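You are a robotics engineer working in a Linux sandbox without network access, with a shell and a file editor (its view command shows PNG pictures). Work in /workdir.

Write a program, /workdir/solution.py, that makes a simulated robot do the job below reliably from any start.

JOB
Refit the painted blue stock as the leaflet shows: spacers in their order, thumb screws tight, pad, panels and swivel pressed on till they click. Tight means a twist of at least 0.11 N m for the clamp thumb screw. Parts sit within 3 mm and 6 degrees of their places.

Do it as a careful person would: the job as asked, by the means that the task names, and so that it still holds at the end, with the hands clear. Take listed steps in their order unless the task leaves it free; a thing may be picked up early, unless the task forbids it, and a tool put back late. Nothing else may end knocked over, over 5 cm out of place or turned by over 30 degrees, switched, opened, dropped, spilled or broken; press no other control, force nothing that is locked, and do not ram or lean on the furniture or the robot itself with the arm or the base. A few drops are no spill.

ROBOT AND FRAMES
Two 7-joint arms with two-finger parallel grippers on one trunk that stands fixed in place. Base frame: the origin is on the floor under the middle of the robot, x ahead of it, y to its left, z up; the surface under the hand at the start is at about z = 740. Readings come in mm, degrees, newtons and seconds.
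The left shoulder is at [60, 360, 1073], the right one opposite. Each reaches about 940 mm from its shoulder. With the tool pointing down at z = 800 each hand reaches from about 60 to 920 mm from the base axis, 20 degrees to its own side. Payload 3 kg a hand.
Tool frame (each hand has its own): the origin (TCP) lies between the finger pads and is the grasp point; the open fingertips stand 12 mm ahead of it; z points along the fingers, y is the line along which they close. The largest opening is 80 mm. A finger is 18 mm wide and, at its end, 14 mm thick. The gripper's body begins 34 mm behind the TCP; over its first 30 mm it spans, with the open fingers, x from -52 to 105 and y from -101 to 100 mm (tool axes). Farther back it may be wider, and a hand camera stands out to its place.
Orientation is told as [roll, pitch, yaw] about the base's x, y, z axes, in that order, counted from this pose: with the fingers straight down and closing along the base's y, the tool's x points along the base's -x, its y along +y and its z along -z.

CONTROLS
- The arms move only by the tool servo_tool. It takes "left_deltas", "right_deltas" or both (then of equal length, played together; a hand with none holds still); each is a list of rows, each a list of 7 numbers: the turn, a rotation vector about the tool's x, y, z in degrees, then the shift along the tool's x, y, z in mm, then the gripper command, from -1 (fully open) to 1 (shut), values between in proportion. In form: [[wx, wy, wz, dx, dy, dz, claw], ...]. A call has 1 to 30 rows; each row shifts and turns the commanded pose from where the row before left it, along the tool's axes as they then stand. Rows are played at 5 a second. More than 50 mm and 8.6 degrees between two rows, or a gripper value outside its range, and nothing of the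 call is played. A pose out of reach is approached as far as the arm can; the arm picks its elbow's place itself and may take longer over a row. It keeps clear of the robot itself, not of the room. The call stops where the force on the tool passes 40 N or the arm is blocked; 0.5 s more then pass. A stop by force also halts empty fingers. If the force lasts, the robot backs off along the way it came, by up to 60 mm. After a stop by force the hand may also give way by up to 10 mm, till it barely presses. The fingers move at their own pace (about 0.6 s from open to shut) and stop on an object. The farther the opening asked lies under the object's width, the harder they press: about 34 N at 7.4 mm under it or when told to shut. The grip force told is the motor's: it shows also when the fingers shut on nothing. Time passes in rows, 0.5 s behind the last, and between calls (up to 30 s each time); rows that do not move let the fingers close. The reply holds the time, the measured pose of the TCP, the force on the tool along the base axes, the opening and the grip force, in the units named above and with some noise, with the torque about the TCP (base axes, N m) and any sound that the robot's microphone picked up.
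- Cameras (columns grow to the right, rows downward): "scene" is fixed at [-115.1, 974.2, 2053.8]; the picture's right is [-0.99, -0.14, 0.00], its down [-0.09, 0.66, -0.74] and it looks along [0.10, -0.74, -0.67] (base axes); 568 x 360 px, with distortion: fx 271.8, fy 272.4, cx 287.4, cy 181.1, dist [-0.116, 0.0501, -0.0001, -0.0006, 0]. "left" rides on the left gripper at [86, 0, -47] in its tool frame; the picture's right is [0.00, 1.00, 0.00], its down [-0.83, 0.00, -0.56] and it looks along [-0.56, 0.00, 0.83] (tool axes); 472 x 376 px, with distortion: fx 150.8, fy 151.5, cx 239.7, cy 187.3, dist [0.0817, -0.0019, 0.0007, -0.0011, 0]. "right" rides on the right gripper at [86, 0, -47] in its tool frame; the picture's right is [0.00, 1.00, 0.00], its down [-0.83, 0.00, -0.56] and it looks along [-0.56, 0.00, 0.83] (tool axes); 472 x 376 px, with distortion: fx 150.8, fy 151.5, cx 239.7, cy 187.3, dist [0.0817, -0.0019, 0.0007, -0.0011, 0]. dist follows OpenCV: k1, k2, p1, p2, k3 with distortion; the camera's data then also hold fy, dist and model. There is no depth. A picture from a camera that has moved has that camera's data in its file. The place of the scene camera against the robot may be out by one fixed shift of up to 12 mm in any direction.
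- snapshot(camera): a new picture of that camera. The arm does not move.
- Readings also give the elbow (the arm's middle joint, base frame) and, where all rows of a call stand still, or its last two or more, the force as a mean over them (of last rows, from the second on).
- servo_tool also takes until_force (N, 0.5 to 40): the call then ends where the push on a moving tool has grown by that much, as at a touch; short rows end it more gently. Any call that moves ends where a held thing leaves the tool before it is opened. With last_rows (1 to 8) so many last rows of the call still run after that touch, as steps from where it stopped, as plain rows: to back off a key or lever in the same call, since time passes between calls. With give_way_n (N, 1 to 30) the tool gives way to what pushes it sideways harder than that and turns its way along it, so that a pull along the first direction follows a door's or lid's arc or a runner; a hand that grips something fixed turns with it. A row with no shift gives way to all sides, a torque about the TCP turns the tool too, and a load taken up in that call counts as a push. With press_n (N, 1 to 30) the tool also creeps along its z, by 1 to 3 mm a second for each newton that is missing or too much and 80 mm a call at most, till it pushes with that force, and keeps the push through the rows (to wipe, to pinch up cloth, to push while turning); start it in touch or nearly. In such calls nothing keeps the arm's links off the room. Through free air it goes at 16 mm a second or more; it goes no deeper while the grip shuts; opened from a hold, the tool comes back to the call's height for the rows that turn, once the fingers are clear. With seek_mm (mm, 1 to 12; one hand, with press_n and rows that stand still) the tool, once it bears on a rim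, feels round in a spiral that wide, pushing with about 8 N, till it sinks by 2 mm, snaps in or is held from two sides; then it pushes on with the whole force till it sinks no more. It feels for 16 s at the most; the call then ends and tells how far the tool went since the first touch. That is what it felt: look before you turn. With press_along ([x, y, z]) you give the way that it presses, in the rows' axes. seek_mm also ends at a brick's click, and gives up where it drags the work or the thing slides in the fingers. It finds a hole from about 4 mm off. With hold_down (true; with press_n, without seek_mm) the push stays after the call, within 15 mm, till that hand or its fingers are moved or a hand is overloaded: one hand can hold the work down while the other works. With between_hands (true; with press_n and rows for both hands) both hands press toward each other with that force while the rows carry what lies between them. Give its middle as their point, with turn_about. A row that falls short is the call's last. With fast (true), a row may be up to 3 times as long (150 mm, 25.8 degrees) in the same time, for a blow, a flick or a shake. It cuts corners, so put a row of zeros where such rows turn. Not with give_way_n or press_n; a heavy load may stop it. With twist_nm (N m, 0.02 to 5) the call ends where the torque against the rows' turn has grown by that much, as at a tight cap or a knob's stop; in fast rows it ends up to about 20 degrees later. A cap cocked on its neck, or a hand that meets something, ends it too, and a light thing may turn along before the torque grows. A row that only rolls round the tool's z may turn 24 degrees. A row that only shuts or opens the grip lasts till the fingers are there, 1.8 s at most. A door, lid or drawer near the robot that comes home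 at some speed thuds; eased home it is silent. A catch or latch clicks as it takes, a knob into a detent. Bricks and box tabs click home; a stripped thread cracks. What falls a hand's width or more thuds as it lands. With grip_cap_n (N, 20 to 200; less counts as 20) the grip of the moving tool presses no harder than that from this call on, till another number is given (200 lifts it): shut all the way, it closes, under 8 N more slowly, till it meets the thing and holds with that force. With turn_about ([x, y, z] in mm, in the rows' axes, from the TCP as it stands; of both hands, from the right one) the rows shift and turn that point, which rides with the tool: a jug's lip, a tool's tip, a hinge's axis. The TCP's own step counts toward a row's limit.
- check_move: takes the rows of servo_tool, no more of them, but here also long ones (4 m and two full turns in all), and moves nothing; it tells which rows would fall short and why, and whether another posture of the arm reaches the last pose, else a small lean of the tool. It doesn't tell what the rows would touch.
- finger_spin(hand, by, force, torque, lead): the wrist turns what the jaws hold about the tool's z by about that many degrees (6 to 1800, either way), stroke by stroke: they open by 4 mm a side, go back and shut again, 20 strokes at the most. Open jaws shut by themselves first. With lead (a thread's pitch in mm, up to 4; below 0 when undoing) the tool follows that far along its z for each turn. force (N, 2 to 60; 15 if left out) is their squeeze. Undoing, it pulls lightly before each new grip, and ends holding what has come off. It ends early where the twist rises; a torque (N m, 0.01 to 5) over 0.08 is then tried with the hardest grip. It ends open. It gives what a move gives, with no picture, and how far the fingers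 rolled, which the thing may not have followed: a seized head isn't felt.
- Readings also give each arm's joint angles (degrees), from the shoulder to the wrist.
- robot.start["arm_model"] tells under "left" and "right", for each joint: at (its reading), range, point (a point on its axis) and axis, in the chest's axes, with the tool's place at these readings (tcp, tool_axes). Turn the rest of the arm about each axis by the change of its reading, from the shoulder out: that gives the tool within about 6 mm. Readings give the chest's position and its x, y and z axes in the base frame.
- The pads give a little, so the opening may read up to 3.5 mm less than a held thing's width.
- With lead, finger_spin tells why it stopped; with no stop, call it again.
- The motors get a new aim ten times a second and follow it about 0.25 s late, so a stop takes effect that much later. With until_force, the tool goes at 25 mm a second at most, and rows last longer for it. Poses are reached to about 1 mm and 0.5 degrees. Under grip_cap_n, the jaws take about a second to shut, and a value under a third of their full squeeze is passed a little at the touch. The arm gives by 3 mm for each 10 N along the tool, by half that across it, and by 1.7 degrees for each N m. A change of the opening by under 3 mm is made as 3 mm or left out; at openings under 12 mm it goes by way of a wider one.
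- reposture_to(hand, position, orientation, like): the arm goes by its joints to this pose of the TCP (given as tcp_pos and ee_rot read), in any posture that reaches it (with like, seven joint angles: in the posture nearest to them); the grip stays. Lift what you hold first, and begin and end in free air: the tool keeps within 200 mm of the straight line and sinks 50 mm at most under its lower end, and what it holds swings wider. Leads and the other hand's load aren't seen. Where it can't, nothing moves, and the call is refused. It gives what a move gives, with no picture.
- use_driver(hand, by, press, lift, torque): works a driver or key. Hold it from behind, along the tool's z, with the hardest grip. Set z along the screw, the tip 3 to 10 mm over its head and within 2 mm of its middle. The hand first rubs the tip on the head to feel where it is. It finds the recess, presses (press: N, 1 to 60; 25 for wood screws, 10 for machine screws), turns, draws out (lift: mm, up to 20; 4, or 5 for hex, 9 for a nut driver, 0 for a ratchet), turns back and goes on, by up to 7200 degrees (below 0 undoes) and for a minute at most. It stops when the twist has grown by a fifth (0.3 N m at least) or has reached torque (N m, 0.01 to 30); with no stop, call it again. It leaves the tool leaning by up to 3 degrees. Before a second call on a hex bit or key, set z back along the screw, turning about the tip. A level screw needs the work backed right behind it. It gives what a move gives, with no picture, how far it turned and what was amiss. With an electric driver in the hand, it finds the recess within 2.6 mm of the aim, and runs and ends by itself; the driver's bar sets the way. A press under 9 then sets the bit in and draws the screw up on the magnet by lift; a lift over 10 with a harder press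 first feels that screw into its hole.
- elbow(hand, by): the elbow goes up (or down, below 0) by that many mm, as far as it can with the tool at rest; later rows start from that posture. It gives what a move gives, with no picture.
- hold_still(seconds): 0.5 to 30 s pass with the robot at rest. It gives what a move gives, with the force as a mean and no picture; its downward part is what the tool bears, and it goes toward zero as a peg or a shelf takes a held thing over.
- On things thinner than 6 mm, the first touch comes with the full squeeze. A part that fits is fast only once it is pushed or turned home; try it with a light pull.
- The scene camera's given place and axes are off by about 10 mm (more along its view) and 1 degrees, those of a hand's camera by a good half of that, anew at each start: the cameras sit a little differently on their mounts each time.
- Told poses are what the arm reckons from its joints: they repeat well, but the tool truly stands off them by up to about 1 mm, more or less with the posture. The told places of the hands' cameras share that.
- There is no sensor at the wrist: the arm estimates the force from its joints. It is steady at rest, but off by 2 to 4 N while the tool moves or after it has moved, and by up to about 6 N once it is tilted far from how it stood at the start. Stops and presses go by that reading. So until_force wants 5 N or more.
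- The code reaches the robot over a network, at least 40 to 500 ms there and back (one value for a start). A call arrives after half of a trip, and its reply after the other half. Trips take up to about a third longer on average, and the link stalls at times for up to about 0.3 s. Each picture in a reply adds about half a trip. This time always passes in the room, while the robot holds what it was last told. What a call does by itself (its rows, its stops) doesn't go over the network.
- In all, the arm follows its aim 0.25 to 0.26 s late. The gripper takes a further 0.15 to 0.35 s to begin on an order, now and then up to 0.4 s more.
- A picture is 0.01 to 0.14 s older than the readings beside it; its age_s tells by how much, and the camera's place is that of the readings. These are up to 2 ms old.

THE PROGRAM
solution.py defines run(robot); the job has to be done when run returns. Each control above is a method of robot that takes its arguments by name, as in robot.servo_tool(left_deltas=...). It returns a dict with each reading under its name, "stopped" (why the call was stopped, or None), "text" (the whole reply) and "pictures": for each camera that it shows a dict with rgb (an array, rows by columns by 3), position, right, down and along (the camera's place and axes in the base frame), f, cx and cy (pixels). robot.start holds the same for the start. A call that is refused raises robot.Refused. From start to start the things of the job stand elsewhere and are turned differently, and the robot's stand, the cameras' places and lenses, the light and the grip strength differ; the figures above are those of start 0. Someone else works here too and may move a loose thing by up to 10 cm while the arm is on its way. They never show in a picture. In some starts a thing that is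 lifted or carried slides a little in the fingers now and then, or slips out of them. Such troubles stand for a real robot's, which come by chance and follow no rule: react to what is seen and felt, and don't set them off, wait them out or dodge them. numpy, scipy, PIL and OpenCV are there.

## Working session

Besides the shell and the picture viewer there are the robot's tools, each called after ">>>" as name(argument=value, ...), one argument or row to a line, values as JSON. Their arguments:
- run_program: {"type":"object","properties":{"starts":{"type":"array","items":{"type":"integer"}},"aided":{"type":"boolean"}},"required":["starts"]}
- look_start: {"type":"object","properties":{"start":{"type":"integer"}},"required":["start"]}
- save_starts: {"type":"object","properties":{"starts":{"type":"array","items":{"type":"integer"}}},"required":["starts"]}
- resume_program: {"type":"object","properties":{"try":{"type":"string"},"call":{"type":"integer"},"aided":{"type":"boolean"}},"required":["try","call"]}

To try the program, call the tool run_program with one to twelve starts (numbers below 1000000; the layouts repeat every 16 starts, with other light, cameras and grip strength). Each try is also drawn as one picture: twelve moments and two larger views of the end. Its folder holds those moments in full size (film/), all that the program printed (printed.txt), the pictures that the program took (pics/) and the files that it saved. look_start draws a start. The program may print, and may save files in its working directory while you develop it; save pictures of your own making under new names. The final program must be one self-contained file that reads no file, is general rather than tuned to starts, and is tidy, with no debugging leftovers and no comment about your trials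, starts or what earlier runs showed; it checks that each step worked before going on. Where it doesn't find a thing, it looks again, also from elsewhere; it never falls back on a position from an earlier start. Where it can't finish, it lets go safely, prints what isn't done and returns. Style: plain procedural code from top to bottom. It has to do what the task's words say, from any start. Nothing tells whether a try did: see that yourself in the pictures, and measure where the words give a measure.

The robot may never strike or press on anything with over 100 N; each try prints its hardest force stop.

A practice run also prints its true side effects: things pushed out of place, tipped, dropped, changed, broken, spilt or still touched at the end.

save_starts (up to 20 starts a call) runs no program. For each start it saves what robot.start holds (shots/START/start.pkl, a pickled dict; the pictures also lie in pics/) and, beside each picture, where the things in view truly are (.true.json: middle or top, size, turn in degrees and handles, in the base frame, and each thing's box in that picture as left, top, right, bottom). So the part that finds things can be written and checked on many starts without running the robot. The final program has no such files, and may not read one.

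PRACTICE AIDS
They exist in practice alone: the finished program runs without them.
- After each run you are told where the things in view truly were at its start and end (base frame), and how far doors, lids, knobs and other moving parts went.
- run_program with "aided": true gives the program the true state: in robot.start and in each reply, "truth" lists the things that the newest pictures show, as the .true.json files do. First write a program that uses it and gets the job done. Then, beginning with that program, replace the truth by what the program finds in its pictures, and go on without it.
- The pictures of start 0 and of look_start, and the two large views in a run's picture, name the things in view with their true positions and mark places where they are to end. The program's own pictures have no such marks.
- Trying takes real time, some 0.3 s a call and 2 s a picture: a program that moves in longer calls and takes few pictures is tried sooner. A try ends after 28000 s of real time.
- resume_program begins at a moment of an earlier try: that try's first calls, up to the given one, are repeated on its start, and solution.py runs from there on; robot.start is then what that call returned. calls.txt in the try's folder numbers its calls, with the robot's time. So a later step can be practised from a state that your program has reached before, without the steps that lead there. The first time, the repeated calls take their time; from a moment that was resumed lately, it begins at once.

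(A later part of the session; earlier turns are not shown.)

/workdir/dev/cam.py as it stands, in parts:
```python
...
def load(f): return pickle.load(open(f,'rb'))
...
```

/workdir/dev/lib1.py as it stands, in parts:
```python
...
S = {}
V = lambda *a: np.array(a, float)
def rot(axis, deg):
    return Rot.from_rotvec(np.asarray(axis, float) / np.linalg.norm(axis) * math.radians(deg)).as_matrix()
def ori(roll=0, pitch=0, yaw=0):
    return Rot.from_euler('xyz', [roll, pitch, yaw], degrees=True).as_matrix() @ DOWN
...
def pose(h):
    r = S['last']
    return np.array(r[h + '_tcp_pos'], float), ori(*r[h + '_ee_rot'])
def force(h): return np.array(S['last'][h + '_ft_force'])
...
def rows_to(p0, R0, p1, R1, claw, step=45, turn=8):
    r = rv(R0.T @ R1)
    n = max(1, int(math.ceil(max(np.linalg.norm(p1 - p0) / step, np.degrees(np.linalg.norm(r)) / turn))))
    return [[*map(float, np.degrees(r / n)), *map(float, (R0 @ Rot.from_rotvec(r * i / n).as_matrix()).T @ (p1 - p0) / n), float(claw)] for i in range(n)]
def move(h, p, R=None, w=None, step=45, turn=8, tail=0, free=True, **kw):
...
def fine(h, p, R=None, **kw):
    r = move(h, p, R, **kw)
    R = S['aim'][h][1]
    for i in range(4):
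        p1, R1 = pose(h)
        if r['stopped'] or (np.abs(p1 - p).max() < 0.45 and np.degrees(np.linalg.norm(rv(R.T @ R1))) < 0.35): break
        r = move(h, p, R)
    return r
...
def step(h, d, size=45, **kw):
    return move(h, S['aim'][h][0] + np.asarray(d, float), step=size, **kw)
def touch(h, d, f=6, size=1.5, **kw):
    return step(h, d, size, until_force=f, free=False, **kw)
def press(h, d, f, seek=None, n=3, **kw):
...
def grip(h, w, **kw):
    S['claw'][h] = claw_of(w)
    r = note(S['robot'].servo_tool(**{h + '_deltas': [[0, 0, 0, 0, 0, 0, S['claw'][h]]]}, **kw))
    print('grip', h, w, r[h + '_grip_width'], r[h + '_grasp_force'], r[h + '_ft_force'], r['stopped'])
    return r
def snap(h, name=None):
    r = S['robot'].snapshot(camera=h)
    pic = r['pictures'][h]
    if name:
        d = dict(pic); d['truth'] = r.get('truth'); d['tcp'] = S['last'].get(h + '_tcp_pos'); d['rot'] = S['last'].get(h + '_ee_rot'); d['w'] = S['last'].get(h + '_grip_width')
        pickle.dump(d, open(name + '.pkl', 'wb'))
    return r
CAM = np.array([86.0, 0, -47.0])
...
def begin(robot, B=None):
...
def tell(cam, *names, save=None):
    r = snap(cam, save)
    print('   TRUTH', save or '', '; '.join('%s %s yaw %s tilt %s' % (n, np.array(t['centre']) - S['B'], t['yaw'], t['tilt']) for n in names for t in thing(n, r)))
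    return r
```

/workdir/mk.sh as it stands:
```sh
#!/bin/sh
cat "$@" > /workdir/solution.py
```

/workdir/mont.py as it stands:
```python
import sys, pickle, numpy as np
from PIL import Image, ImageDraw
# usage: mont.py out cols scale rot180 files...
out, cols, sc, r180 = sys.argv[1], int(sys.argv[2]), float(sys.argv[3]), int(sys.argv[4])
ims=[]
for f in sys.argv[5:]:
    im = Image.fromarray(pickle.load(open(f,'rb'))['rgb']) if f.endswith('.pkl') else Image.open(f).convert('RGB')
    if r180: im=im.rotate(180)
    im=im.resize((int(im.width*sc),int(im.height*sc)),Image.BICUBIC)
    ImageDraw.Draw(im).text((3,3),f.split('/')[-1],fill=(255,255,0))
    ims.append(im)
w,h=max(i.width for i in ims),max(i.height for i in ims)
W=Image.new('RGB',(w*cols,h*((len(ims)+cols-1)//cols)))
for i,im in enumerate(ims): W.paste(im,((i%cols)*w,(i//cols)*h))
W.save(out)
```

>>> resume_program(
  try="009_start5",
  call=128,
  aided=true,
)

```text
start 5: the program ran to its end; ended at 215 s after 41 calls; force stops 0; side effects: none; picture: runs/013_start5/film.png
truly, at the start (base frame, mm): white butt spacer middle [685.0, -264.0, 771.0], turned 0.0 degrees; grey butt spacer middle [685.0, -159.0, 771.0], turned 0.0 degrees; orange butt spacer middle [685.0, -212.0, 771.0], turned 0.0 degrees; blue cheek rest middle [523.0, -3.0, 771.0], turned 88.0 degrees; black recoil pad middle [685.0, -318.0, 771.0], turned 0.0 degrees; clamp thumb screw middle [492.0, 499.0, 766.0], turned -131.0 degrees; clamp thumb screw middle [573.0, 384.0, 762.0], turned -104.0 degrees; carbon side panel middle [697.0, 355.0, 760.0], turned 167.0 degrees; rubber grip panel middle [795.0, 322.0, 750.0], turned -1.0 degrees; push button swivel middle [519.0, 345.0, 784.0], turned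 0.0 degrees; blue butt stock middle [676.0, 143.0, 785.0], turned -90.0 degrees; beige work board middle [630.0, 70.0, 764.0], turned -90.0 degrees; brass rod guide middle [765.0, 595.0, 767.0], turned -90.0 degrees; wooden rod handle middle [910.0, 545.0, 811.0], turned -90.0 degrees
truly, at the end (base frame, mm): white butt spacer middle [679.0, -27.0, 784.0], turned 1.0 degrees; grey butt spacer middle [679.0, -35.0, 784.0], turned 1.0 degrees; orange butt spacer middle [679.0, -43.0, 784.0], turned 1.0 degrees; blue cheek rest middle [523.0, -2.0, 771.0], turned 88.0 degrees; black recoil pad middle [677.0, -68.0, 779.0], turned -5.0 degrees; clamp thumb screw middle [491.0, 500.0, 766.0], turned -131.0 degrees; clamp thumb screw middle [573.0, 385.0, 762.0], turned -104.0 degrees; carbon side panel middle [697.0, 356.0, 760.0], turned 167.0 degrees; rubber grip panel middle [795.0, 322.0, 750.0], turned -1.0 degrees; blue butt stock middle [676.0, 145.0, 785.0], turned -90.0 degrees; beige work board middle [630.0, 71.0, 764.0], turned -90.0 degrees; stock leaflet middle [926.0, 48.0, 873.0], turned -97.0 degrees
grip right 0 24.6 38.0 [1.2, 0.6, -0.2] None
   TRUTH pad0 pad [  55. -388.  842.] yaw 0.0 tilt 89
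   TRUTH pad1 pad [  45. -152.  785.] yaw -6.0 tilt 90
move right to [ 108.1 -139.3  796.8] at [ 108.6 -145.   797.6] rot [ 0.3 -0.  -0.4] F [1.8, -0.2, -1.7] w 25.8 row 14 (right hand): TOUCH
   TRUTH pad2 pad [  45. -138.  786.] yaw -6.0 tilt 90; board [  0.   1. 764.] yaw -90.0 tilt 0
move right to [ 108.2 -142.5  796.8] at [ 108.7 -144.8  797.5] rot [ 0.2 -0.  -0.3] F [1.7, -4.6, -0.5] w 25.8 
   TRUTH pad3 pad [  45. -138.  786.] yaw -6.0 tilt 90; board [  0.   1. 764.] yaw -90.0 tilt 0
move right to [ 108.2 -144.5  796.8] at [ 108.5 -146.2  797.3] rot [ 0.3 -0.1 -0.4] F [2.1, -4.2, 1.3] w 28.8 
   TRUTH pad4 pad [  45. -138.  782.] yaw -5.0 tilt 100; board [  0.   1. 764.] yaw -90.0 tilt 0
move right to [ 128.2 -144.5  796.8] at [ 127.  -144.3  796.2] rot [ 0.2  0.3 -0.1] F [-1.4, -0.4, 0.3] w 28.8 
   TRUTH pad5 pad [  47. -140.  779.] yaw -4.0 tilt 99; board [  0.   1. 764.] yaw -90.0 tilt 0
   TRUTH  pad [  47. -140.  779.] yaw -5.0 tilt 103; board [  0.   1. 764.] yaw -90.0 tilt 0
move right to [  61.  -152.8  790.5] at [  60.4 -172.   791.1] rot [-0.2  0.2  0. ] F [-2.2, -3.7, -0.4] w 0.0 row 19 (right hand): TOUCH
   TRUTH pad6 pad [  47. -139.  779.] yaw -3.0 tilt 98; board [  0.   1. 764.] yaw -90.0 tilt 0; stock [ 46.  75. 785.] yaw -90.0 tilt 0; stock [296. -22. 873.] yaw -97.0 tilt 0
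move right to [  61.  -170.5  790.7] at [  60.5 -171.5  791.1] rot [-0.2  0.2  0. ] F [-3.8, -6.1, 0.5] w 0.0 
move right to [  61.  -169.   790.7] at [  60.8 -171.1  791.1] rot [-0.3  0.2 -0.1] F [-3.9, -8.0, -0.1] w 0.0 
move right to [  61.  -167.5  790.7] at [  60.9 -170.8  791.1] rot [-0.3  0.2 -0.1] F [-3.8, -9.4, -0.3] w 0.0 
move right to [  61.  -166.   790.7] at [  61.  -169.9  791.1] rot [-0.3  0.2 -0.1] F [-5.9, -11.5, 0.4] w 0.0 
move right to [  61.  -164.5  790.7] at [  61.  -169.5  791.2] rot [-0.4  0.2 -0.2] F [-6.0, -13.3, -0.5] w 0.0 
move right to [  61.  -163.   790.7] at [  61.  -169.2  791.3] rot [-0.4  0.2 -0.3] F [-6.0, -14.5, 0.2] w 0.0 
   TRUTH pad7 pad [  48. -138.  779.] yaw -5.0 tilt 97; board [  0.   1. 764.] yaw -90.0 tilt 0; stock [ 46.  75. 785.] yaw -90.0 tilt 0; stock [296. -22. 873.] yaw -97.0 tilt 0
```

```bash
cd /workdir; cat > dev/e7.py <<'EOF'
def run(robot):
    B = begin(robot, [630, 70, 0])
    h = 'right'
    AL, O = 16, 6
    pad = V(685, -317.3, 771.5)
    move(h, pose(h)[0] + [0, 0, 30], ori())
    move(h, pad + [0, 0, 90], ori(), w=44)
    D = 19.5 + 12.5 - O
    fine(h, pad + [0, 0, D])
    grip(h, 0)
    step(h, [0, 0, 20], 5); step(h, [0, 0, 50])
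    tell(h, 'pad', save='pad0')
    Q = rot(X, AL)
    R = Q @ ori()
    mouth = V(676, -62.7 - 3, 784.8 + 0.7)
    p = mouth + Q @ V(0, -13, D)
    move(h, p + [0, -8, 55], R); move(h, p + [0, -8, 0], R)
    fine(h, p)
    tell(h, 'pad', save='pad1')
    touch(h, [0, 20, 0], 7)
    print('mouth', pose(h)[0] - Q @ V(0, -13, D) - B)
    tell(h, 'pad', 'board', 'butt stock', save='pad2')
    step(h, [0, 2.5, 0], tail=2, free=False)
    tell(h, 'pad', 'board', save='pad3')
    step(h, [0, -1, 0], w=26.5, tail=3, free=False)
    tell(h, 'pad', 'board', save='pad4')
    step(h, [0, -1, 0], w=30, tail=3, free=False)
    tell(h, 'pad', 'board', save='pad5')
    step(h, -R[:, 2] * 12, 3, free=False)
    tell(h, 'pad', 'board', save='pad6')
    step(h, [0, 0, 50])
    R = rot(X, 25) @ ori()
    tip = lambda p: V(*p) - R @ V(0, 13.8, 12.5)
    move(h, tip([676, -105, 835]), R, w=0)
    move(h, tip([676, -105, 788]))
    tell(h, 'pad', 'board')
    touch(h, [0, 40, 0], 8)
    tell(h, 'pad', 'board', 'butt stock')
    for i in range(6):
        step(h, [0, 1.5, 0], tail=2, free=False)
    tell(h, 'pad', 'board', 'butt stock', save='pad7')
    step(h, [0, -25, 0]); step(h, [0, 0, 60])
EOF
./mk.sh dev/lib1.py dev/e7.py
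```

```text
(no output)
```

>>> resume_program(
  try="009_start5",
  call=128,
  aided=true,
)

```text
start 5: the program ran to its end; ended at 213 s after 37 calls; force stops 0; side effects: none; picture: runs/014_start5/film.png
truly, at the start (base frame, mm): white butt spacer middle [685.0, -264.0, 771.0], turned 0.0 degrees; grey butt spacer middle [685.0, -159.0, 771.0], turned 0.0 degrees; orange butt spacer middle [685.0, -212.0, 771.0], turned 0.0 degrees; blue cheek rest middle [523.0, -3.0, 771.0], turned 88.0 degrees; black recoil pad middle [685.0, -318.0, 771.0], turned 0.0 degrees; clamp thumb screw middle [492.0, 499.0, 766.0], turned -131.0 degrees; clamp thumb screw middle [573.0, 384.0, 762.0], turned -104.0 degrees; carbon side panel middle [697.0, 355.0, 760.0], turned 167.0 degrees; rubber grip panel middle [795.0, 322.0, 750.0], turned -1.0 degrees; push button swivel middle [519.0, 345.0, 784.0], turned 0.0 degrees; blue butt stock middle [676.0, 143.0, 785.0], turned -90.0 degrees; beige work board middle [630.0, 70.0, 764.0], turned -90.0 degrees; brass rod guide middle [765.0, 595.0, 767.0], turned -90.0 degrees; wooden rod handle middle [910.0, 545.0, 811.0], turned -90.0 degrees
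truly, at the end (base frame, mm): white butt spacer middle [677.0, -26.0, 784.0], turned 0.0 degrees; grey butt spacer middle [678.0, -34.0, 784.0], turned 0.0 degrees; orange butt spacer middle [677.0, -43.0, 784.0], turned 0.0 degrees; blue cheek rest middle [523.0, -1.0, 771.0], turned 88.0 degrees; black recoil pad middle [678.0, -69.0, 765.0], turned 1.0 degrees; clamp thumb screw middle [491.0, 500.0, 766.0], turned -131.0 degrees; clamp thumb screw middle [573.0, 385.0, 762.0], turned -103.0 degrees; carbon side panel middle [697.0, 357.0, 760.0], turned 167.0 degrees; rubber grip panel middle [795.0, 322.0, 750.0], turned -1.0 degrees; blue butt stock middle [675.0, 146.0, 785.0], turned -90.0 degrees; beige work board middle [630.0, 72.0, 764.0], turned -90.0 degrees; stock leaflet middle [926.0, 48.0, 873.0], turned -97.0 degrees
grip right 0 24.2 38.5 [1.1, 0.1, -0.6] None
   TRUTH pad0 pad [  56. -387.  841.] yaw 0.0 tilt 90
   TRUTH pad1 pad [  46. -148.  782.] yaw 0.0 tilt 106
move right to [  46.  -135.4  806.9] at [  46.5 -146.2  806.7] rot [-0.2  0.1  0.1] F [-1.7, -2.6, -1.2] w 25.3 row 11 (right hand): TOUCH
mouth [  46.5 -126.5  785.3]
   TRUTH pad2 pad [  47. -139.  782.] yaw 0.0 tilt 106; board [  0.   1. 764.] yaw -90.0 tilt 0; butt stock [ 45.  75. 785.] yaw -90.0 tilt 0
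move right to [  46.  -143.7  806.9] at [  46.7 -145.7  806.7] rot [-0.3  0.1  0.2] F [-2.0, -7.2, -1.6] w 25.3 
   TRUTH pad3 pad [  47. -138.  782.] yaw 0.0 tilt 106; board [  0.   1. 764.] yaw -90.0 tilt 0
move right to [  46.  -144.7  806.9] at [  47.1 -143.3  809.1] rot [-0.  -0.2 -0.1] F [0.4, -3.0, 2.6] w 26.2 
   TRUTH pad4 pad [  47. -143.  775.] yaw 0.0 tilt 138; board [  0.   2. 764.] yaw -90.0 tilt 0
move right to [  46.  -145.7  806.9] at [  46.7 -144.3  809. ] rot [ 0.2 -0.3 -0.1] F [-0.3, -1.3, 3.0] w 30.4 
   TRUTH pad5 pad [  47. -145.  774.] yaw 0.0 tilt 142; board [  0.   2. 764.] yaw -90.0 tilt 0
move right to [  46.  -149.   818.4] at [  46.1 -148.6  818.9] rot [-0.  -0.2 -0.2] F [-0.7, -0.3, -1.5] w 30.1 
   TRUTH pad6 pad [  47. -157.  765.] yaw 0.0 tilt 180; board [  0.   2. 764.] yaw -90.0 tilt 0
   TRUTH  pad [  47. -157.  765.] yaw 0.0 tilt 180; board [  0.   2. 764.] yaw -90.0 tilt 0
move right to [  46.  -152.8  793.5] at [  45.9 -154.2  794.7] rot [-0.2 -0.   0.1] F [-0.1, -3.3, 2.6] w 0.0 
   TRUTH  pad [  48. -145.  765.] yaw 1.0 tilt 180; board [  0.   2. 764.] yaw -90.0 tilt 0; butt stock [ 45.  76. 785.] yaw -90.0 tilt 0
move right to [  46.  -151.3  793.5] at [  45.7 -153.   794.9] rot [-0.2 -0.   0.1] F [-0.5, -4.5, 2.4] w 0.0 
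move right to [  46.  -149.8  793.5] at [  46.1 -151.5  794.7] rot [-0.2 -0.   0.1] F [-1.3, -4.4, 3.0] w 0.0 
move right to [  46.  -148.3  793.5] at [  46.  -149.4  794.9] rot [-0.1 -0.   0.2] F [-1.7, -2.5, 2.5] w 0.0 
move right to [  46.  -146.8  793.5] at [  46.  -149.4  794.9] rot [-0.2 -0.   0.1] F [-2.2, -4.9, 3.1] w 0.0 
move right to [  46.  -145.3  793.5] at [  45.9 -146.9  794.8] rot [-0.2  0.1  0.1] F [-2.5, -5.1, 3.6] w 0.0 
move right to [  46.  -143.8  793.5] at [  45.9 -145.2  794.9] rot [-0.2  0.1  0.1] F [-2.1, -5.6, 4.7] w 0.0 
   TRUTH pad7 pad [  48. -139.  765.] yaw 1.0 tilt 180; board [  0.   2. 764.] yaw -90.0 tilt 0; butt stock [ 45.  76. 785.] yaw -90.0 tilt 0
```

```bash
cd /workdir; cat > dev/e7.py <<'EOF'
def run(robot):
    B = begin(robot, [630, 70, 0])
    h = 'right'
    pad = V(685, -317.3, 771.5)
    move(h, pose(h)[0] + [0, 0, 30], ori())
    move(h, pad + [0, 0, 90], ori(), w=44)
    D = 18
    fine(h, pad + [0, 0, D])
    grip(h, 0)
    step(h, [0, 0, 20], 5); step(h, [0, 0, 50])
    p = V(676, -62.7 - 13 - 4, 771.5 + D)
    move(h, p + [0, 0, 60]); fine(h, p + [0, 0, 2]); step(h, [0, 0, -2])
    step(h, [0, 0, 0], w=30, tail=3)
    step(h, [0, 0, 60])
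    tell(h, 'pad', 'butt stock', save='pad0')
    R = ori(0, 0, 90)
    move(h, [676, -112, 850], R, w=50)
    fine(h, [676, -112, 771])
    tell(h, 'pad', save='pad1')
    touch(h, [0, 20, 0], 7)
    tell(h, 'pad', 'board', 'butt stock', save='pad2')
    step(h, [0, 3, 0], tail=2, free=False)
    for i in range(9):
        step(h, [0, 0, 2], 1, tail=2, free=False)
        tell(h, 'pad', 'butt stock', save='pad%d' % (3 + i // 2))
    touch(h, [0, 20, 0], 8)
    tell(h, 'pad', 'board', 'butt stock', save='pad8')
    step(h, [0, -25, 0]); step(h, [0, 0, 60])
EOF
./mk.sh dev/lib1.py dev/e7.py
```

```text
(no output)
```

>>> resume_program(
  try="009_start5",
  call=128,
  aided=true,
)

```text
start 5: the program ran to its end; ended at 217 s after 46 calls; force stops 0; side effects: none; picture: runs/015_start5/film.png
truly, at the start (base frame, mm): white butt spacer middle [685.0, -264.0, 771.0], turned 0.0 degrees; grey butt spacer middle [685.0, -159.0, 771.0], turned 0.0 degrees; orange butt spacer middle [685.0, -212.0, 771.0], turned 0.0 degrees; blue cheek rest middle [523.0, -3.0, 771.0], turned 88.0 degrees; black recoil pad middle [685.0, -318.0, 771.0], turned 0.0 degrees; clamp thumb screw middle [492.0, 499.0, 766.0], turned -131.0 degrees; clamp thumb screw middle [573.0, 384.0, 762.0], turned -104.0 degrees; carbon side panel middle [697.0, 355.0, 760.0], turned 167.0 degrees; rubber grip panel middle [795.0, 322.0, 750.0], turned -1.0 degrees; push button swivel middle [519.0, 345.0, 784.0], turned 0.0 degrees; blue butt stock middle [676.0, 143.0, 785.0], turned -90.0 degrees; beige work board middle [630.0, 70.0, 764.0], turned -90.0 degrees; brass rod guide middle [765.0, 595.0, 767.0], turned -90.0 degrees; wooden rod handle middle [910.0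, 545.0, 811.0], turned -90.0 degrees
truly, at the end (base frame, mm): white butt spacer middle [677.0, -26.0, 784.0], turned 0.0 degrees; grey butt spacer middle [677.0, -34.0, 784.0], turned 0.0 degrees; orange butt spacer middle [677.0, -42.0, 784.0], turned 0.0 degrees; blue cheek rest middle [523.0, -2.0, 771.0], turned 88.0 degrees; black recoil pad middle [675.0, -73.0, 771.0], turned 0.0 degrees; clamp thumb screw middle [491.0, 500.0, 766.0], turned -131.0 degrees; clamp thumb screw middle [573.0, 385.0, 762.0], turned -104.0 degrees; carbon side panel middle [697.0, 356.0, 760.0], turned 167.0 degrees; rubber grip panel middle [795.0, 322.0, 750.0], turned -1.0 degrees; push button swivel middle [519.0, 346.0, 784.0], turned 0.0 degrees; blue butt stock middle [675.0, 145.0, 785.0], turned -90.0 degrees; beige work board middle [630.0, 71.0, 764.0], turned -90.0 degrees; stock leaflet middle [926.0, 48.0, 873.0], turned -97.0 degrees
 (right hand): TOUCH
   TRUTH pad2 pad [  45. -143.  772.] yaw 0.0 tilt 88; board [  0.   1. 764.] yaw -90.0 tilt 0; board [ 95.   0. 376.] yaw -90.0 tilt 0; butt stock [ 45.  75. 785.] yaw -90.0 tilt 0
move right to [  46.  -163.1  771. ] at [  46.1 -166.1  770.9] rot [ 0.1 -0.   0. ] F [-1.0, -7.3, 0.8] w 49.7 
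move right to [  46.  -163.1  773. ] at [  46.2 -166.1  771. ] rot [0. 0. 0.] F [-0.3, -7.0, -0.8] w 49.7 
   TRUTH pad3 pad [  45. -143.  772.] yaw 0.0 tilt 88; butt stock [ 45.  75. 785.] yaw -90.0 tilt 0
move right to [  46.  -163.1  775. ] at [  46.1 -166.   772.7] rot [-0.1  0.1 -0. ] F [0.6, -6.8, -3.0] w 49.7 
   TRUTH pad3 pad [  45. -143.  772.] yaw 0.0 tilt 88; butt stock [ 45.  75. 785.] yaw -90.0 tilt 0
move right to [  46.  -163.1  777. ] at [  46.1 -165.8  774.3] rot [-0.1  0.2 -0.1] F [0.2, -5.8, -3.0] w 49.7 
   TRUTH pad4 pad [  45. -143.  772.] yaw 0.0 tilt 88; butt stock [ 45.  75. 785.] yaw -90.0 tilt 0
move right to [  46.  -163.1  779. ] at [  45.8 -165.6  776.8] rot [-0.2  0.2 -0.1] F [-0.5, -5.9, -2.5] w 49.7 
   TRUTH pad4 pad [  45. -143.  772.] yaw 0.0 tilt 88; butt stock [ 45.  75. 785.] yaw -90.0 tilt 0
move right to [  46.  -163.1  781. ] at [  46.  -165.6  778.8] rot [-0.1  0.2 -0. ] F [-0.5, -4.2, -1.8] w 49.7 
   TRUTH pad5 pad [  45. -143.  772.] yaw 0.0 tilt 88; butt stock [ 45.  75. 785.] yaw -90.0 tilt 0
move right to [  46.  -163.1  783. ] at [  45.8 -165.4  781. ] rot [-0.2  0.1 -0. ] F [-0.3, -3.7, -3.3] w 49.7 
   TRUTH pad5 pad [  45. -143.  772.] yaw 0.0 tilt 88; butt stock [ 45.  75. 785.] yaw -90.0 tilt 0
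move right to [  46.  -163.1  785. ] at [  46.  -165.4  783. ] rot [-0.2  0.1 -0. ] F [-0.5, -5.4, -3.3] w 49.7 
   TRUTH pad6 pad [  45. -143.  772.] yaw 0.0 tilt 89; butt stock [ 45.  75. 785.] yaw -90.0 tilt 0
move right to [  46.  -163.1  787. ] at [  46.1 -164.8  784.9] rot [-0.2  0.1 -0. ] F [0.7, -3.8, -3.0] w 49.7 
   TRUTH pad6 pad [  45. -143.  772.] yaw 0.0 tilt 89; butt stock [ 45.  75. 785.] yaw -90.0 tilt 0
move right to [  46.  -163.1  789. ] at [  45.7 -164.9  787.5] rot [-0.2  0.   0. ] F [0.9, -3.6, -4.2] w 49.7 
   TRUTH pad7 pad [  45. -143.  772.] yaw 0.0 tilt 90; butt stock [ 45.  75. 785.] yaw -90.0 tilt 0
move right to [  46.  -143.1  789. ] at [  45.8 -164.9  787.5] rot [-0.3  0.1 -0. ] F [0.5, -0.6, -2.5] w 49.7 row 4 (right hand): TOUCH
   TRUTH pad8 pad [  45. -143.  772.] yaw 0.0 tilt 90; board [  0.   1. 764.] yaw -90.0 tilt 0; butt stock [ 45.  75. 785.] yaw -90.0 tilt 0
```

```bash
cd /workdir; cat > dev/lay.py <<'EOF'
import json,numpy as np
def things(s):
    th={}
    for c in ('left','right','scene'):
        d=json.load(open(f'shots/{s}/pics/000_{c}.true.json'))
        for t in d['things']: th[(t['name'],tuple(t['centre']))]=t
    return list(th.values())
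if __name__=='__main__':
  for s in range(16):
    T=things(s); B=np.array([t for t in T if t['name']=='beige work board'][0]['centre'])*[1,1,0]
    f=lambda n:' '.join('(%d,%d,%d y%d t%d)'%(*(np.array(t['centre'])-B),t['yaw'],t['tilt']) for t in T if n in t['name'])
    print(s,B[:2],'leaf',f('leaflet'),'cheek',f('cheek'),'scr',f('screw'),'car',f('carbon'),'rub',f('rubber'))
EOF
python dev/lay.py; python mont.py v/a.png 3 1.3 1 runs/004_start5/spd.pkl runs/005_start5/hand_0_80.pkl runs/005_start5/hand_180_0.pkl; ls runs/005_start5
```

```text
0 [630.  20.] leaf  cheek (-117,-419,771 y156 t0) scr (-63,433,765 y56 t90) (-102,109,765 y-60 t90) car (115,350,764 y167 t6) rub (-46,326,763 y107 t25)
1 [530. 120.] leaf (283,16,873 y-89 t0) cheek (-113,-164,771 y140 t0) scr (-172,122,749 y-129 t67) (-56,-6,765 y-51 t90) car (107,382,764 y-179 t0) rub (-86,219,762 y69 t0)
2 [580.  70.] leaf  cheek (-114,-305,771 y93 t0) scr (159,208,765 y-77 t90) (-121,122,765 y-54 t90) car (100,350,764 y-90 t0) rub (37,322,762 y-178 t25)
3 [580. -30.] leaf  cheek (-122,-375,771 y-170 t0) scr (186,216,749 y-37 t67) (-103,84,766 y89 t90) car (175,130,748 y-87 t29) rub (-17,397,762 y-144 t0)
4 [530. 120.] leaf (314,-12,873 y-87 t0) cheek (-117,-119,771 y151 t0) scr (-17,302,766 y-32 t90) (-29,382,766 y-54 t90) car (168,328,755 y47 t23) rub (-161,166,756 y52 t28)
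5 [630.  70.] leaf  cheek (-107,-73,771 y88 t0) scr (-138,429,766 y-131 t90) (-57,314,762 y-104 t66) car (67,285,760 y167 t0) rub (165,252,750 y-1 t25)
6 [580. 120.] leaf  cheek (-115,-116,771 y-140 t0) scr (33,290,765 y114 t90) (-121,163,765 y-36 t90) car (160,310,755 y-118 t23) rub (-168,338,750 y168 t25)
7 [630.  20.] leaf  cheek (-91,29,771 y92 t0) scr (137,269,765 y-115 t90) (-127,204,765 y75 t90) car (139,360,757 y-49 t15) rub (-71,387,762 y-12 t0)
8 [480. 120.] leaf (325,59,873 y-101 t0) cheek (-113,-169,771 y85 t0) scr (-109,238,765 y-6 t90) (-144,94,765 y-55 t90) car (57,382,764 y-140 t0) rub (-159,158,756 y91 t23)
9 [630. -30.] leaf  cheek (-127,-249,771 y-100 t0) scr (17,443,753 y-7 t90) (-160,65,754 y132 t93) car (150,310,755 y31 t15) rub (-148,423,757 y-21 t20)
10 [630.  70.] leaf  cheek (-125,-112,771 y41 t0) scr (-153,405,765 y-105 t90) (-51,36,765 y53 t90) car (159,331,755 y-163 t11) rub (-76,182,762 y21 t0)
11 [530. -30.] leaf  cheek (-98,-406,771 y103 t0) scr (-4,277,765 y147 t90) (-49,373,761 y156 t67) car (-115,174,760 y-77 t0) rub (132,349,763 y-47 t25)
12 [580.  70.] leaf (331,-22,873 y-93 t0) cheek (-110,-98,771 y66 t0) scr (-45,281,766 y-147 t90) (-72,188,766 y-112 t90) car (163,361,755 y129 t23) rub (52,333,762 y132 t0)
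13 [580.  70.] leaf (338,-40,873 y-88 t0) cheek (-111,-408,771 y114 t0) scr (36,379,765 y-62 t90) (-63,88,765 y10 t90) car (149,365,756 y-177 t12) rub (-98,188,762 y125 t0)
14 [530. -30.] leaf (312,-19,873 y-89 t0) cheek (-111,52,771 y163 t0) scr (1,298,765 y119 t90) (160,371,765 y-45 t90) car (100,350,764 y-90 t0) rub (-34,386,762 y88 t0)
15 [580.  20.] leaf (328,-3,873 y-84 t0) cheek (-100,-11,771 y118 t0) scr (12,280,766 y-168 t90) (-76,328,766 y-15 t90) car (166,356,755 y41 t23) rub (-96,142,762 y160 t0)
calls.txt
film
film.png
hand_0_80.pkl
hand_180_0.pkl
hand_90_0.pkl
hand_90_26.pkl
hand_90_80.pkl
near_150.pkl
near_170.pkl
near_200.pkl
near_250.pkl
own_0.pkl
own_20.pkl
own_40.pkl
own_60.pkl
own_8.pkl
own_80.pkl
pics
printed.txt
solution.py
```

View /workdir/v/a.png

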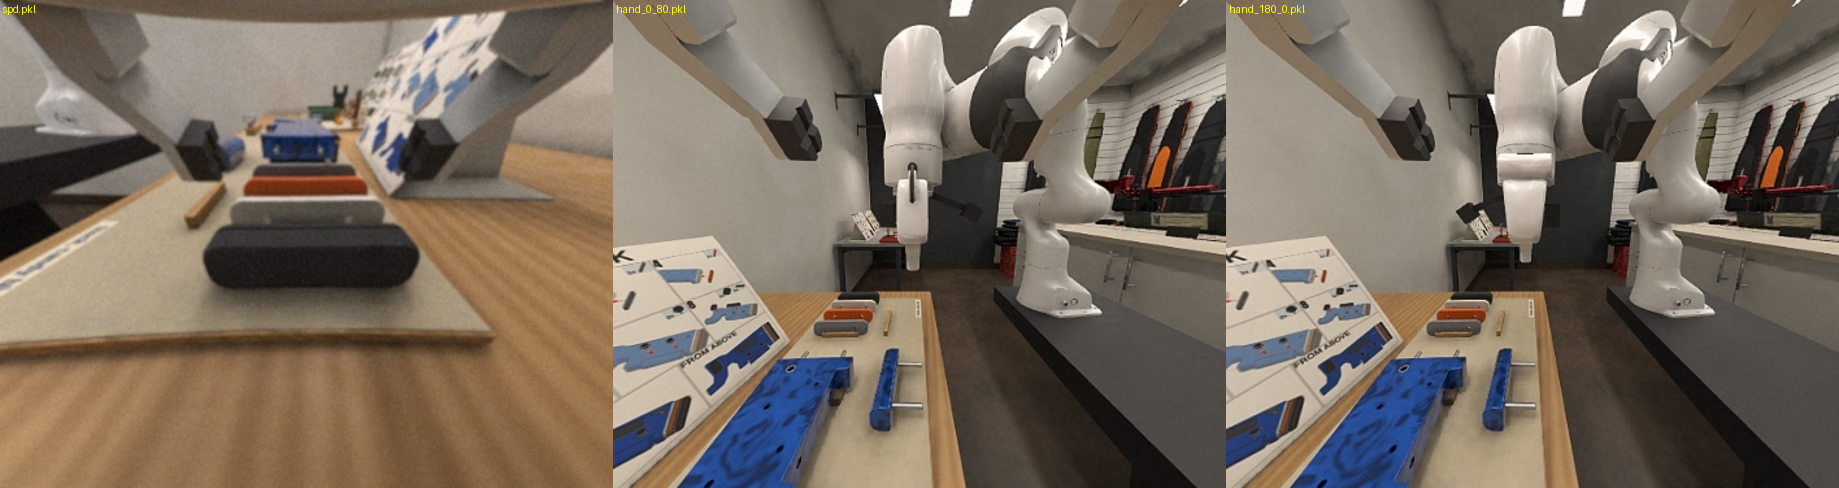

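```bash
cd /workdir; cat > dev/e7.py <<'EOF'
def run(robot):
    B = begin(robot, [630, 70, 0])
    h, o = 'right', 'left'
    TH, G, D = 5.5, 62, 13
    pad = V(685, -317.3, 771.5)
    move(o, B + [-40, 120, 900], ori(0, -15, 0), w=0)
    print(pose(o), pose(o)[1] @ CAM)
    move(h, pose(h)[0] + [0, 0, 30], ori())
    move(h, pad + [G, 0, 100], ori(0, 0, 90), w=44); print(S['last']['right_joint angles'])
    move(h, pad + [G, 0, 100], ori(0, 0, 180), w=44); print(S['last']['right_joint angles'])
    fine(h, pad + [G, 0, D])
    grip(h, 0)
    step(h, [0, 0, 20], 5); step(h, [0, 0, 50])
    tell(h, 'pad', save='pad0')
    Q = rot(Z, -TH)
    R = Q @ ori(0, 0, 180)
    mouth = V(676 - 38, -62.7 - 3, 784.8)
    p = mouth + Q @ V(38 + G, -13, D)
    move(h, p + [0, 0, 55], R)
    fine(h, p); print(S['last']['right_joint angles'])
    tell(h, 'pad', save='pad1')
    touch(h, [0, 20, 0], 7)
    tell(h, 'pad', 'work board', save='pad2')
    m = pose(h)[0] - Q @ V(38 + G, -13, D)
    print('mouth', m - B)
    q = V(m[0] - 4, m[1] - 26 - 13.8 - 6, 802)
    move(o, q + [-60, 0, 80]); move(o, q + [0, 0, 30]); move(o, q)
    tell(h, 'pad', 'work board'); snap(o, 'pad3'); snap('scene', 'scene')
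    touch(o, [0, 12, 0], 5)
    press(o, Y, 9, hold_down=True)
    tell(h, 'pad', 'work board')
    step(h, [0, -1.5, 0], w=29, tail=3, free=False)
    tell(h, 'pad', 'work board', save='pad4')
    step(h, [22, 0, 0], 4, free=False)
    tell(h, 'pad', 'work board', save='pad5')
    robot.hold_still(seconds=2)
    tell(h, 'pad', 'work board')
    step(h, [0, 0, 60])
    sync = pose(o); S['cmd'][o] = sync; S['aim'][o] = sync
    print('left', pose(o)[0] - B, force(o))
    press(o, Y, 13)
    tell(h, 'pad', 'work board', 'butt stock', save='pad6')
    step(o, [0, -10, 0]); step(o, [-40, 0, 80])
    tell(h, 'pad', 'work board', 'butt stock', save='pad7')
EOF
./mk.sh dev/lib1.py dev/e7.py; python -c "
import sys; sys.path.insert(0,'dev'); from lib1 import *
print(ori(0,-15,0)@CAM, ori(0,-15,0)[:,2])"
```

```text
[-95.2   0.   23.1] [ 0.3  0.  -1. ]
```

>>> resume_program(
  try="009_start5",
  call=128,
  aided=true,
)

```text
start 5: the program ran to its end; ended at 239 s after 44 calls; force stops 0; side effects: none; picture: runs/016_start5/film.png
truly, at the start (base frame, mm): white butt spacer middle [685.0, -264.0, 771.0], turned 0.0 degrees; grey butt spacer middle [685.0, -159.0, 771.0], turned 0.0 degrees; orange butt spacer middle [685.0, -212.0, 771.0], turned 0.0 degrees; blue cheek rest middle [523.0, -3.0, 771.0], turned 88.0 degrees; black recoil pad middle [685.0, -318.0, 771.0], turned 0.0 degrees; clamp thumb screw middle [492.0, 499.0, 766.0], turned -131.0 degrees; clamp thumb screw middle [573.0, 384.0, 762.0], turned -104.0 degrees; carbon side panel middle [697.0, 355.0, 760.0], turned 167.0 degrees; rubber grip panel middle [795.0, 322.0, 750.0], turned -1.0 degrees; push button swivel middle [519.0, 345.0, 784.0], turned 0.0 degrees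; blue butt stock middle [676.0, 143.0, 785.0], turned -90.0 degrees; beige work board middle [630.0, 70.0, 764.0], turned -90.0 degrees; brass rod guide middle [765.0, 595.0, 767.0], turned -90.0 degrees; wooden rod handle middle [910.0, 545.0, 811.0], turned -90.0 degrees
truly, at the end (base frame, mm): white butt spacer middle [679.0, -27.0, 784.0], turned 1.0 degrees; grey butt spacer middle [680.0, -35.0, 784.0], turned 1.0 degrees; orange butt spacer middle [679.0, -43.0, 784.0], turned 1.0 degrees; blue cheek rest middle [523.0, -2.0, 771.0], turned 88.0 degrees; black recoil pad middle [690.0, -315.0, 771.0], turned 0.0 degrees; clamp thumb screw middle [491.0, 500.0, 766.0], turned -131.0 degrees; clamp thumb screw middle [573.0, 385.0, 762.0], turned -103.0 degrees; carbon side panel middle [697.0, 356.0, 760.0], turned 167.0 degrees; rubber grip panel middle [795.0, 322.0, 750.0], turned -1.0 degrees; push button swivel middle [519.0, 346.0, 784.0], turned 0.0 degrees; stock leaflet middle [926.0, 48.0, 873.0], turned -97.0 degrees; blue butt stock middle [676.0, 145.0, 785.0], turned -90.0 degrees; beige work board middle [631.0, 71.0, 764.0], turned -90.0 degrees
ray([[-1. , -0. ,  0.3],
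       [-0. ,  1. , -0. ],
       [-0.3, -0. , -1. ]])) [-95.4  -0.3  22.6]
[-11.7, 39.3, 17.8, 93.7, -14.3, 49.4, -78.2]
[-24.0, 43.5, 33.2, 92.8, -28.5, 52.5, -160.4]
grip right 0 24.6 37.9 [-0.1, 0.0, 0.7] None
move right to [ 117.  -387.3  854.5] at [ 117.  -388.2  810.9] rot [ 0.   0.1 -0.1] F [0.5, 0.0, -0.3] w 0.0 row 1 (right hand): the held thing left the tool
   TRUTH pad0 pad [  59. -385.  771.] yaw 0.0 tilt 90
[0.4, 57.2, 29.2, 78.2, -31.5, 52.8, -136.7]
   TRUTH pad1 pad [  59. -385.  771.] yaw 0.0 tilt 90
move right to [ 106.3 -138.2  797.8] at [ 106.9 -138.5  798.2] rot [ 0.   0.2 -0.1] F [-0.3, -1.0, 0.3] w 0.0 
   TRUTH pad2 pad [  59. -385.  771.] yaw 0.0 tilt 90; work board [  0.   1. 764.] yaw -90.0 tilt 0
mouth [   8.6 -116.   785.2]
move left to [ -55.4 -161.8  882. ] at [-47.5  -9.1 891.6] rot [-0.2 -0.3  0. ] F [-0.6, 0.1, 0.9] w 0.0 
move left to [   4.6 -161.8  832. ] at [-47.6  -9.2 891.5] rot [-0.2 -0.3  0. ] F [-0.6, 0.0, 0.8] w 0.0 
move left to [   4.6 -161.8  802. ] at [-47.6  -9.2 891.5] rot [-0.2 -0.3  0. ] F [-0.6, -0.1, 0.9] w 0.0 
   TRUTH  pad [  59. -385.  771.] yaw 0.0 tilt 90; work board [  0.   1. 764.] yaw -90.0 tilt 0
move left to [   4.6 -149.8  802. ] at [-47.6  -9.2 891.5] rot [-0.2 -0.3  0. ] F [-0.7, 0.0, 0.8] w 0.0 
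press left 9 None at [-47.3   0.7 891.7] moved [0.3 9.9 0.2] rot [-0.2 -0.3  0. ] F [-0.2, -0.9, 0.9] w 0.0 t 228.3 None
   TRUTH  pad [  59. -385.  771.] yaw 0.0 tilt 90; work board [  0.   1. 764.] yaw -90.0 tilt 0
move right to [ 106.3 -139.7  797.8] at [ 108.7 -145.1  798.1] rot [-0.2  0.1 -0.3] F [-1.7, -9.4, 1.8] w 27.8 
   TRUTH pad4 pad [  59. -385.  771.] yaw 0.0 tilt 90; work board [  0.   1. 764.] yaw -90.0 tilt 0
move right to [ 128.3 -139.7  797.8] at [ 129.  -139.6  798. ] rot [0.  0.2 0. ] F [-0.2, -0.3, -0.7] w 29.0 
   TRUTH pad5 pad [  60. -385.  771.] yaw 0.0 tilt 90; work board [  1.   1. 764.] yaw -90.0 tilt 0
   TRUTH  pad [  60. -385.  771.] yaw 0.0 tilt 90; work board [  1.   1. 764.] yaw -90.0 tilt 0
left [-47.7  15.8 891.9] [-0.2  1.2  2. ]
press left 13 None at [-47.8  32.2 892.4] moved [-0.1 16.4  0.5] rot [0.  0.  0.1] F [1.2, 0.3, 1.0] w 0.0 t 236.8 None
   TRUTH pad6 pad [  60. -385.  771.] yaw 0.0 tilt 90; work board [  1.   1. 764.] yaw -90.0 tilt 0; butt stock [ 46.  75. 785.] yaw -90.0 tilt 0
   TRUTH pad7 pad [  60. -385.  771.] yaw 0.0 tilt 90; work board [  1.   1. 764.] yaw -90.0 tilt 0; butt stock [ 46.  75. 785.] yaw -90.0 tilt 0
```

```bash
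cd /workdir; head -c 1500 runs/016_start5/printed.txt; ls runs/016_start5/film
```

```text
(array([589.6, 190.9, 900.1]), array([[-1. , -0. ,  0.3],
       [-0. ,  1. , -0. ],
       [-0.3, -0. , -1. ]])) [-95.4  -0.3  22.6]
[-11.7, 39.3, 17.8, 93.7, -14.3, 49.4, -78.2]
[-24.0, 43.5, 33.2, 92.8, -28.5, 52.5, -160.4]
grip right 0 24.6 37.9 [-0.1, 0.0, 0.7] None
move right to [ 117.  -387.3  854.5] at [ 117.  -388.2  810.9] rot [ 0.   0.1 -0.1] F [0.5, 0.0, -0.3] w 0.0 row 1 (right hand): the held thing left the tool
   TRUTH pad0 pad [  59. -385.  771.] yaw 0.0 tilt 90
[0.4, 57.2, 29.2, 78.2, -31.5, 52.8, -136.7]
   TRUTH pad1 pad [  59. -385.  771.] yaw 0.0 tilt 90
move right to [ 106.3 -138.2  797.8] at [ 106.9 -138.5  798.2] rot [ 0.   0.2 -0.1] F [-0.3, -1.0, 0.3] w 0.0 
   TRUTH pad2 pad [  59. -385.  771.] yaw 0.0 tilt 90; work board [  0.   1. 764.] yaw -90.0 tilt 0
mouth [   8.6 -116.   785.2]
move left to [ -55.4 -161.8  882. ] at [-47.5  -9.1 891.6] rot [-0.2 -0.3  0. ] F [-0.6, 0.1, 0.9] w 0.0 
move left to [   4.6 -161.8  832. ] at [-47.6  -9.2 891.5] rot [-0.2 -0.3  0. ] F [-0.6, 0.0, 0.8] w 0.0 
move left to [   4.6 -161.8  802. ] at [-47.6  -9.2 891.5] rot [-0.2 -0.3  0. ] F [-0.6, -0.1, 0.9] w 0.0 
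   TRUTH  pad [  59. -385.  771.] yaw 0.0 tilt 90; work board [  0.   1. 764.] yaw -90.0 tilt 0
move left to [   4.6 -149.8  802. ] at [-47.6  -9.2 891.5] rot [-0.2 -0.3  0. ] F [-0.7, 0.0, 0.8] w 0.0 
press left 9 None at [-47.3   0.7 891.7] moved [0.3 9.9 0.2] rot [-0.2 -0.3  0. ] F [-0.2, -0.9, 0.9] w 0.0 t 228.3 None
   TRUTH  pad [  59. -385.  771.] y00_172s.png
01_182s.png
02_182s.png
03_192s.png
04_192s.png
05_201s.png
06_201s.png
07_215s.png
08_215s.png
09_227s.png
10_227s.png
11_239s.png
```

View /workdir/runs/016_start5/film.png

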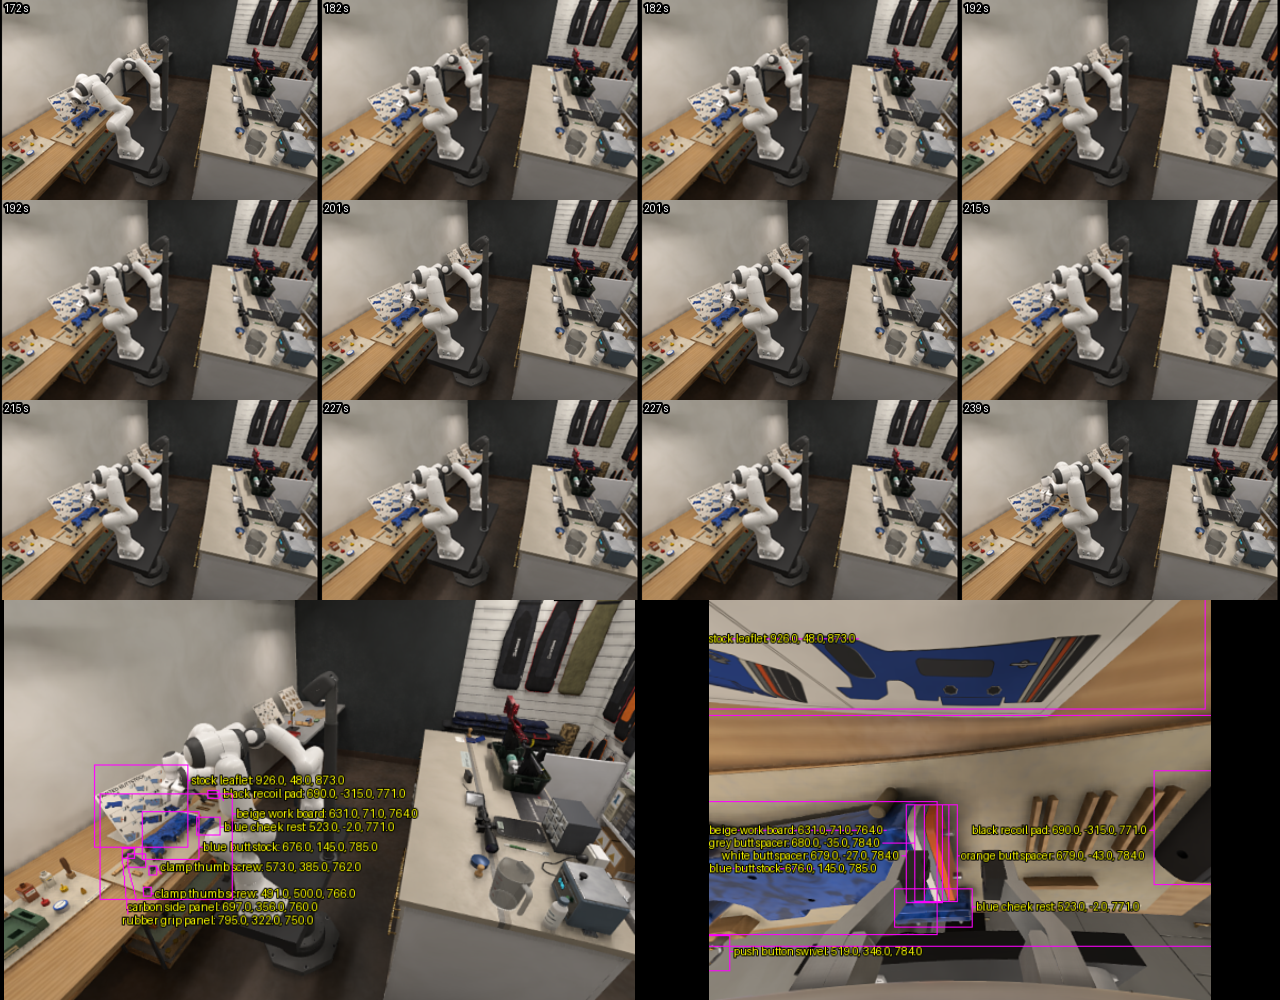

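```bash
cd /workdir; cat >> dev/lib1.py <<'EOF'
def check(h, *poses):
    p0, R0 = S['cmd'][h]; rows = []
    for p, R in poses:
        rows += rows_to(p0, R0, np.asarray(p, float), R, S['claw'][h], 150, 60); p0, R0 = np.asarray(p, float), R
    t = S['robot'].check_move(**{h + '_deltas': rows})['text']
    return 'ok' if t.startswith('every') else t[t.find('fall short') + 12:][:170]
EOF
cat > dev/e8.py <<'EOF'
def run(robot):
    B = begin(robot)
    h, o = 'left', 'right'
    move(o, B + [80, -380, 900], ori(), w=0)
    for name, R in (('down25', ori(0, -25, 0)), ('up45', rot(Y, -45) @ ori(0, 0, 180))):
        R = rot(Z, 5.5) @ R
        if name == 'up45':
            move(h, B + [-50, 50, 950], ori(0, 0, 90)); move(h, B + [-50, 50, 950], ori(0, 0, 180))
        move(h, B + [-15, -145, 900], R, w=26); move(h, B + [-15, -145, 830], R)
        print(name, pose(h)[0] - B, S['last']['left_joint angles'], S['last']['left_elbow'])
        for yaw in (0, 90, -90, 180):
            for roll in (0, 25, 45, 65):
                for pitch in (0, 20):
                    Q = rot(X, roll) @ rot(Y, pitch) @ ori(0, 0, yaw)
                    mid = [(B + [80, -380, 900], ori(0, 0, 90))] if yaw == 180 else []
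                    print(' ', yaw, roll, pitch, check(o, *mid, (B + [80, -330, 850], Q), (B + [80, -172, 823], Q)))
EOF
./mk.sh dev/lib1.py dev/e8.py
```

```text
(no output)
```

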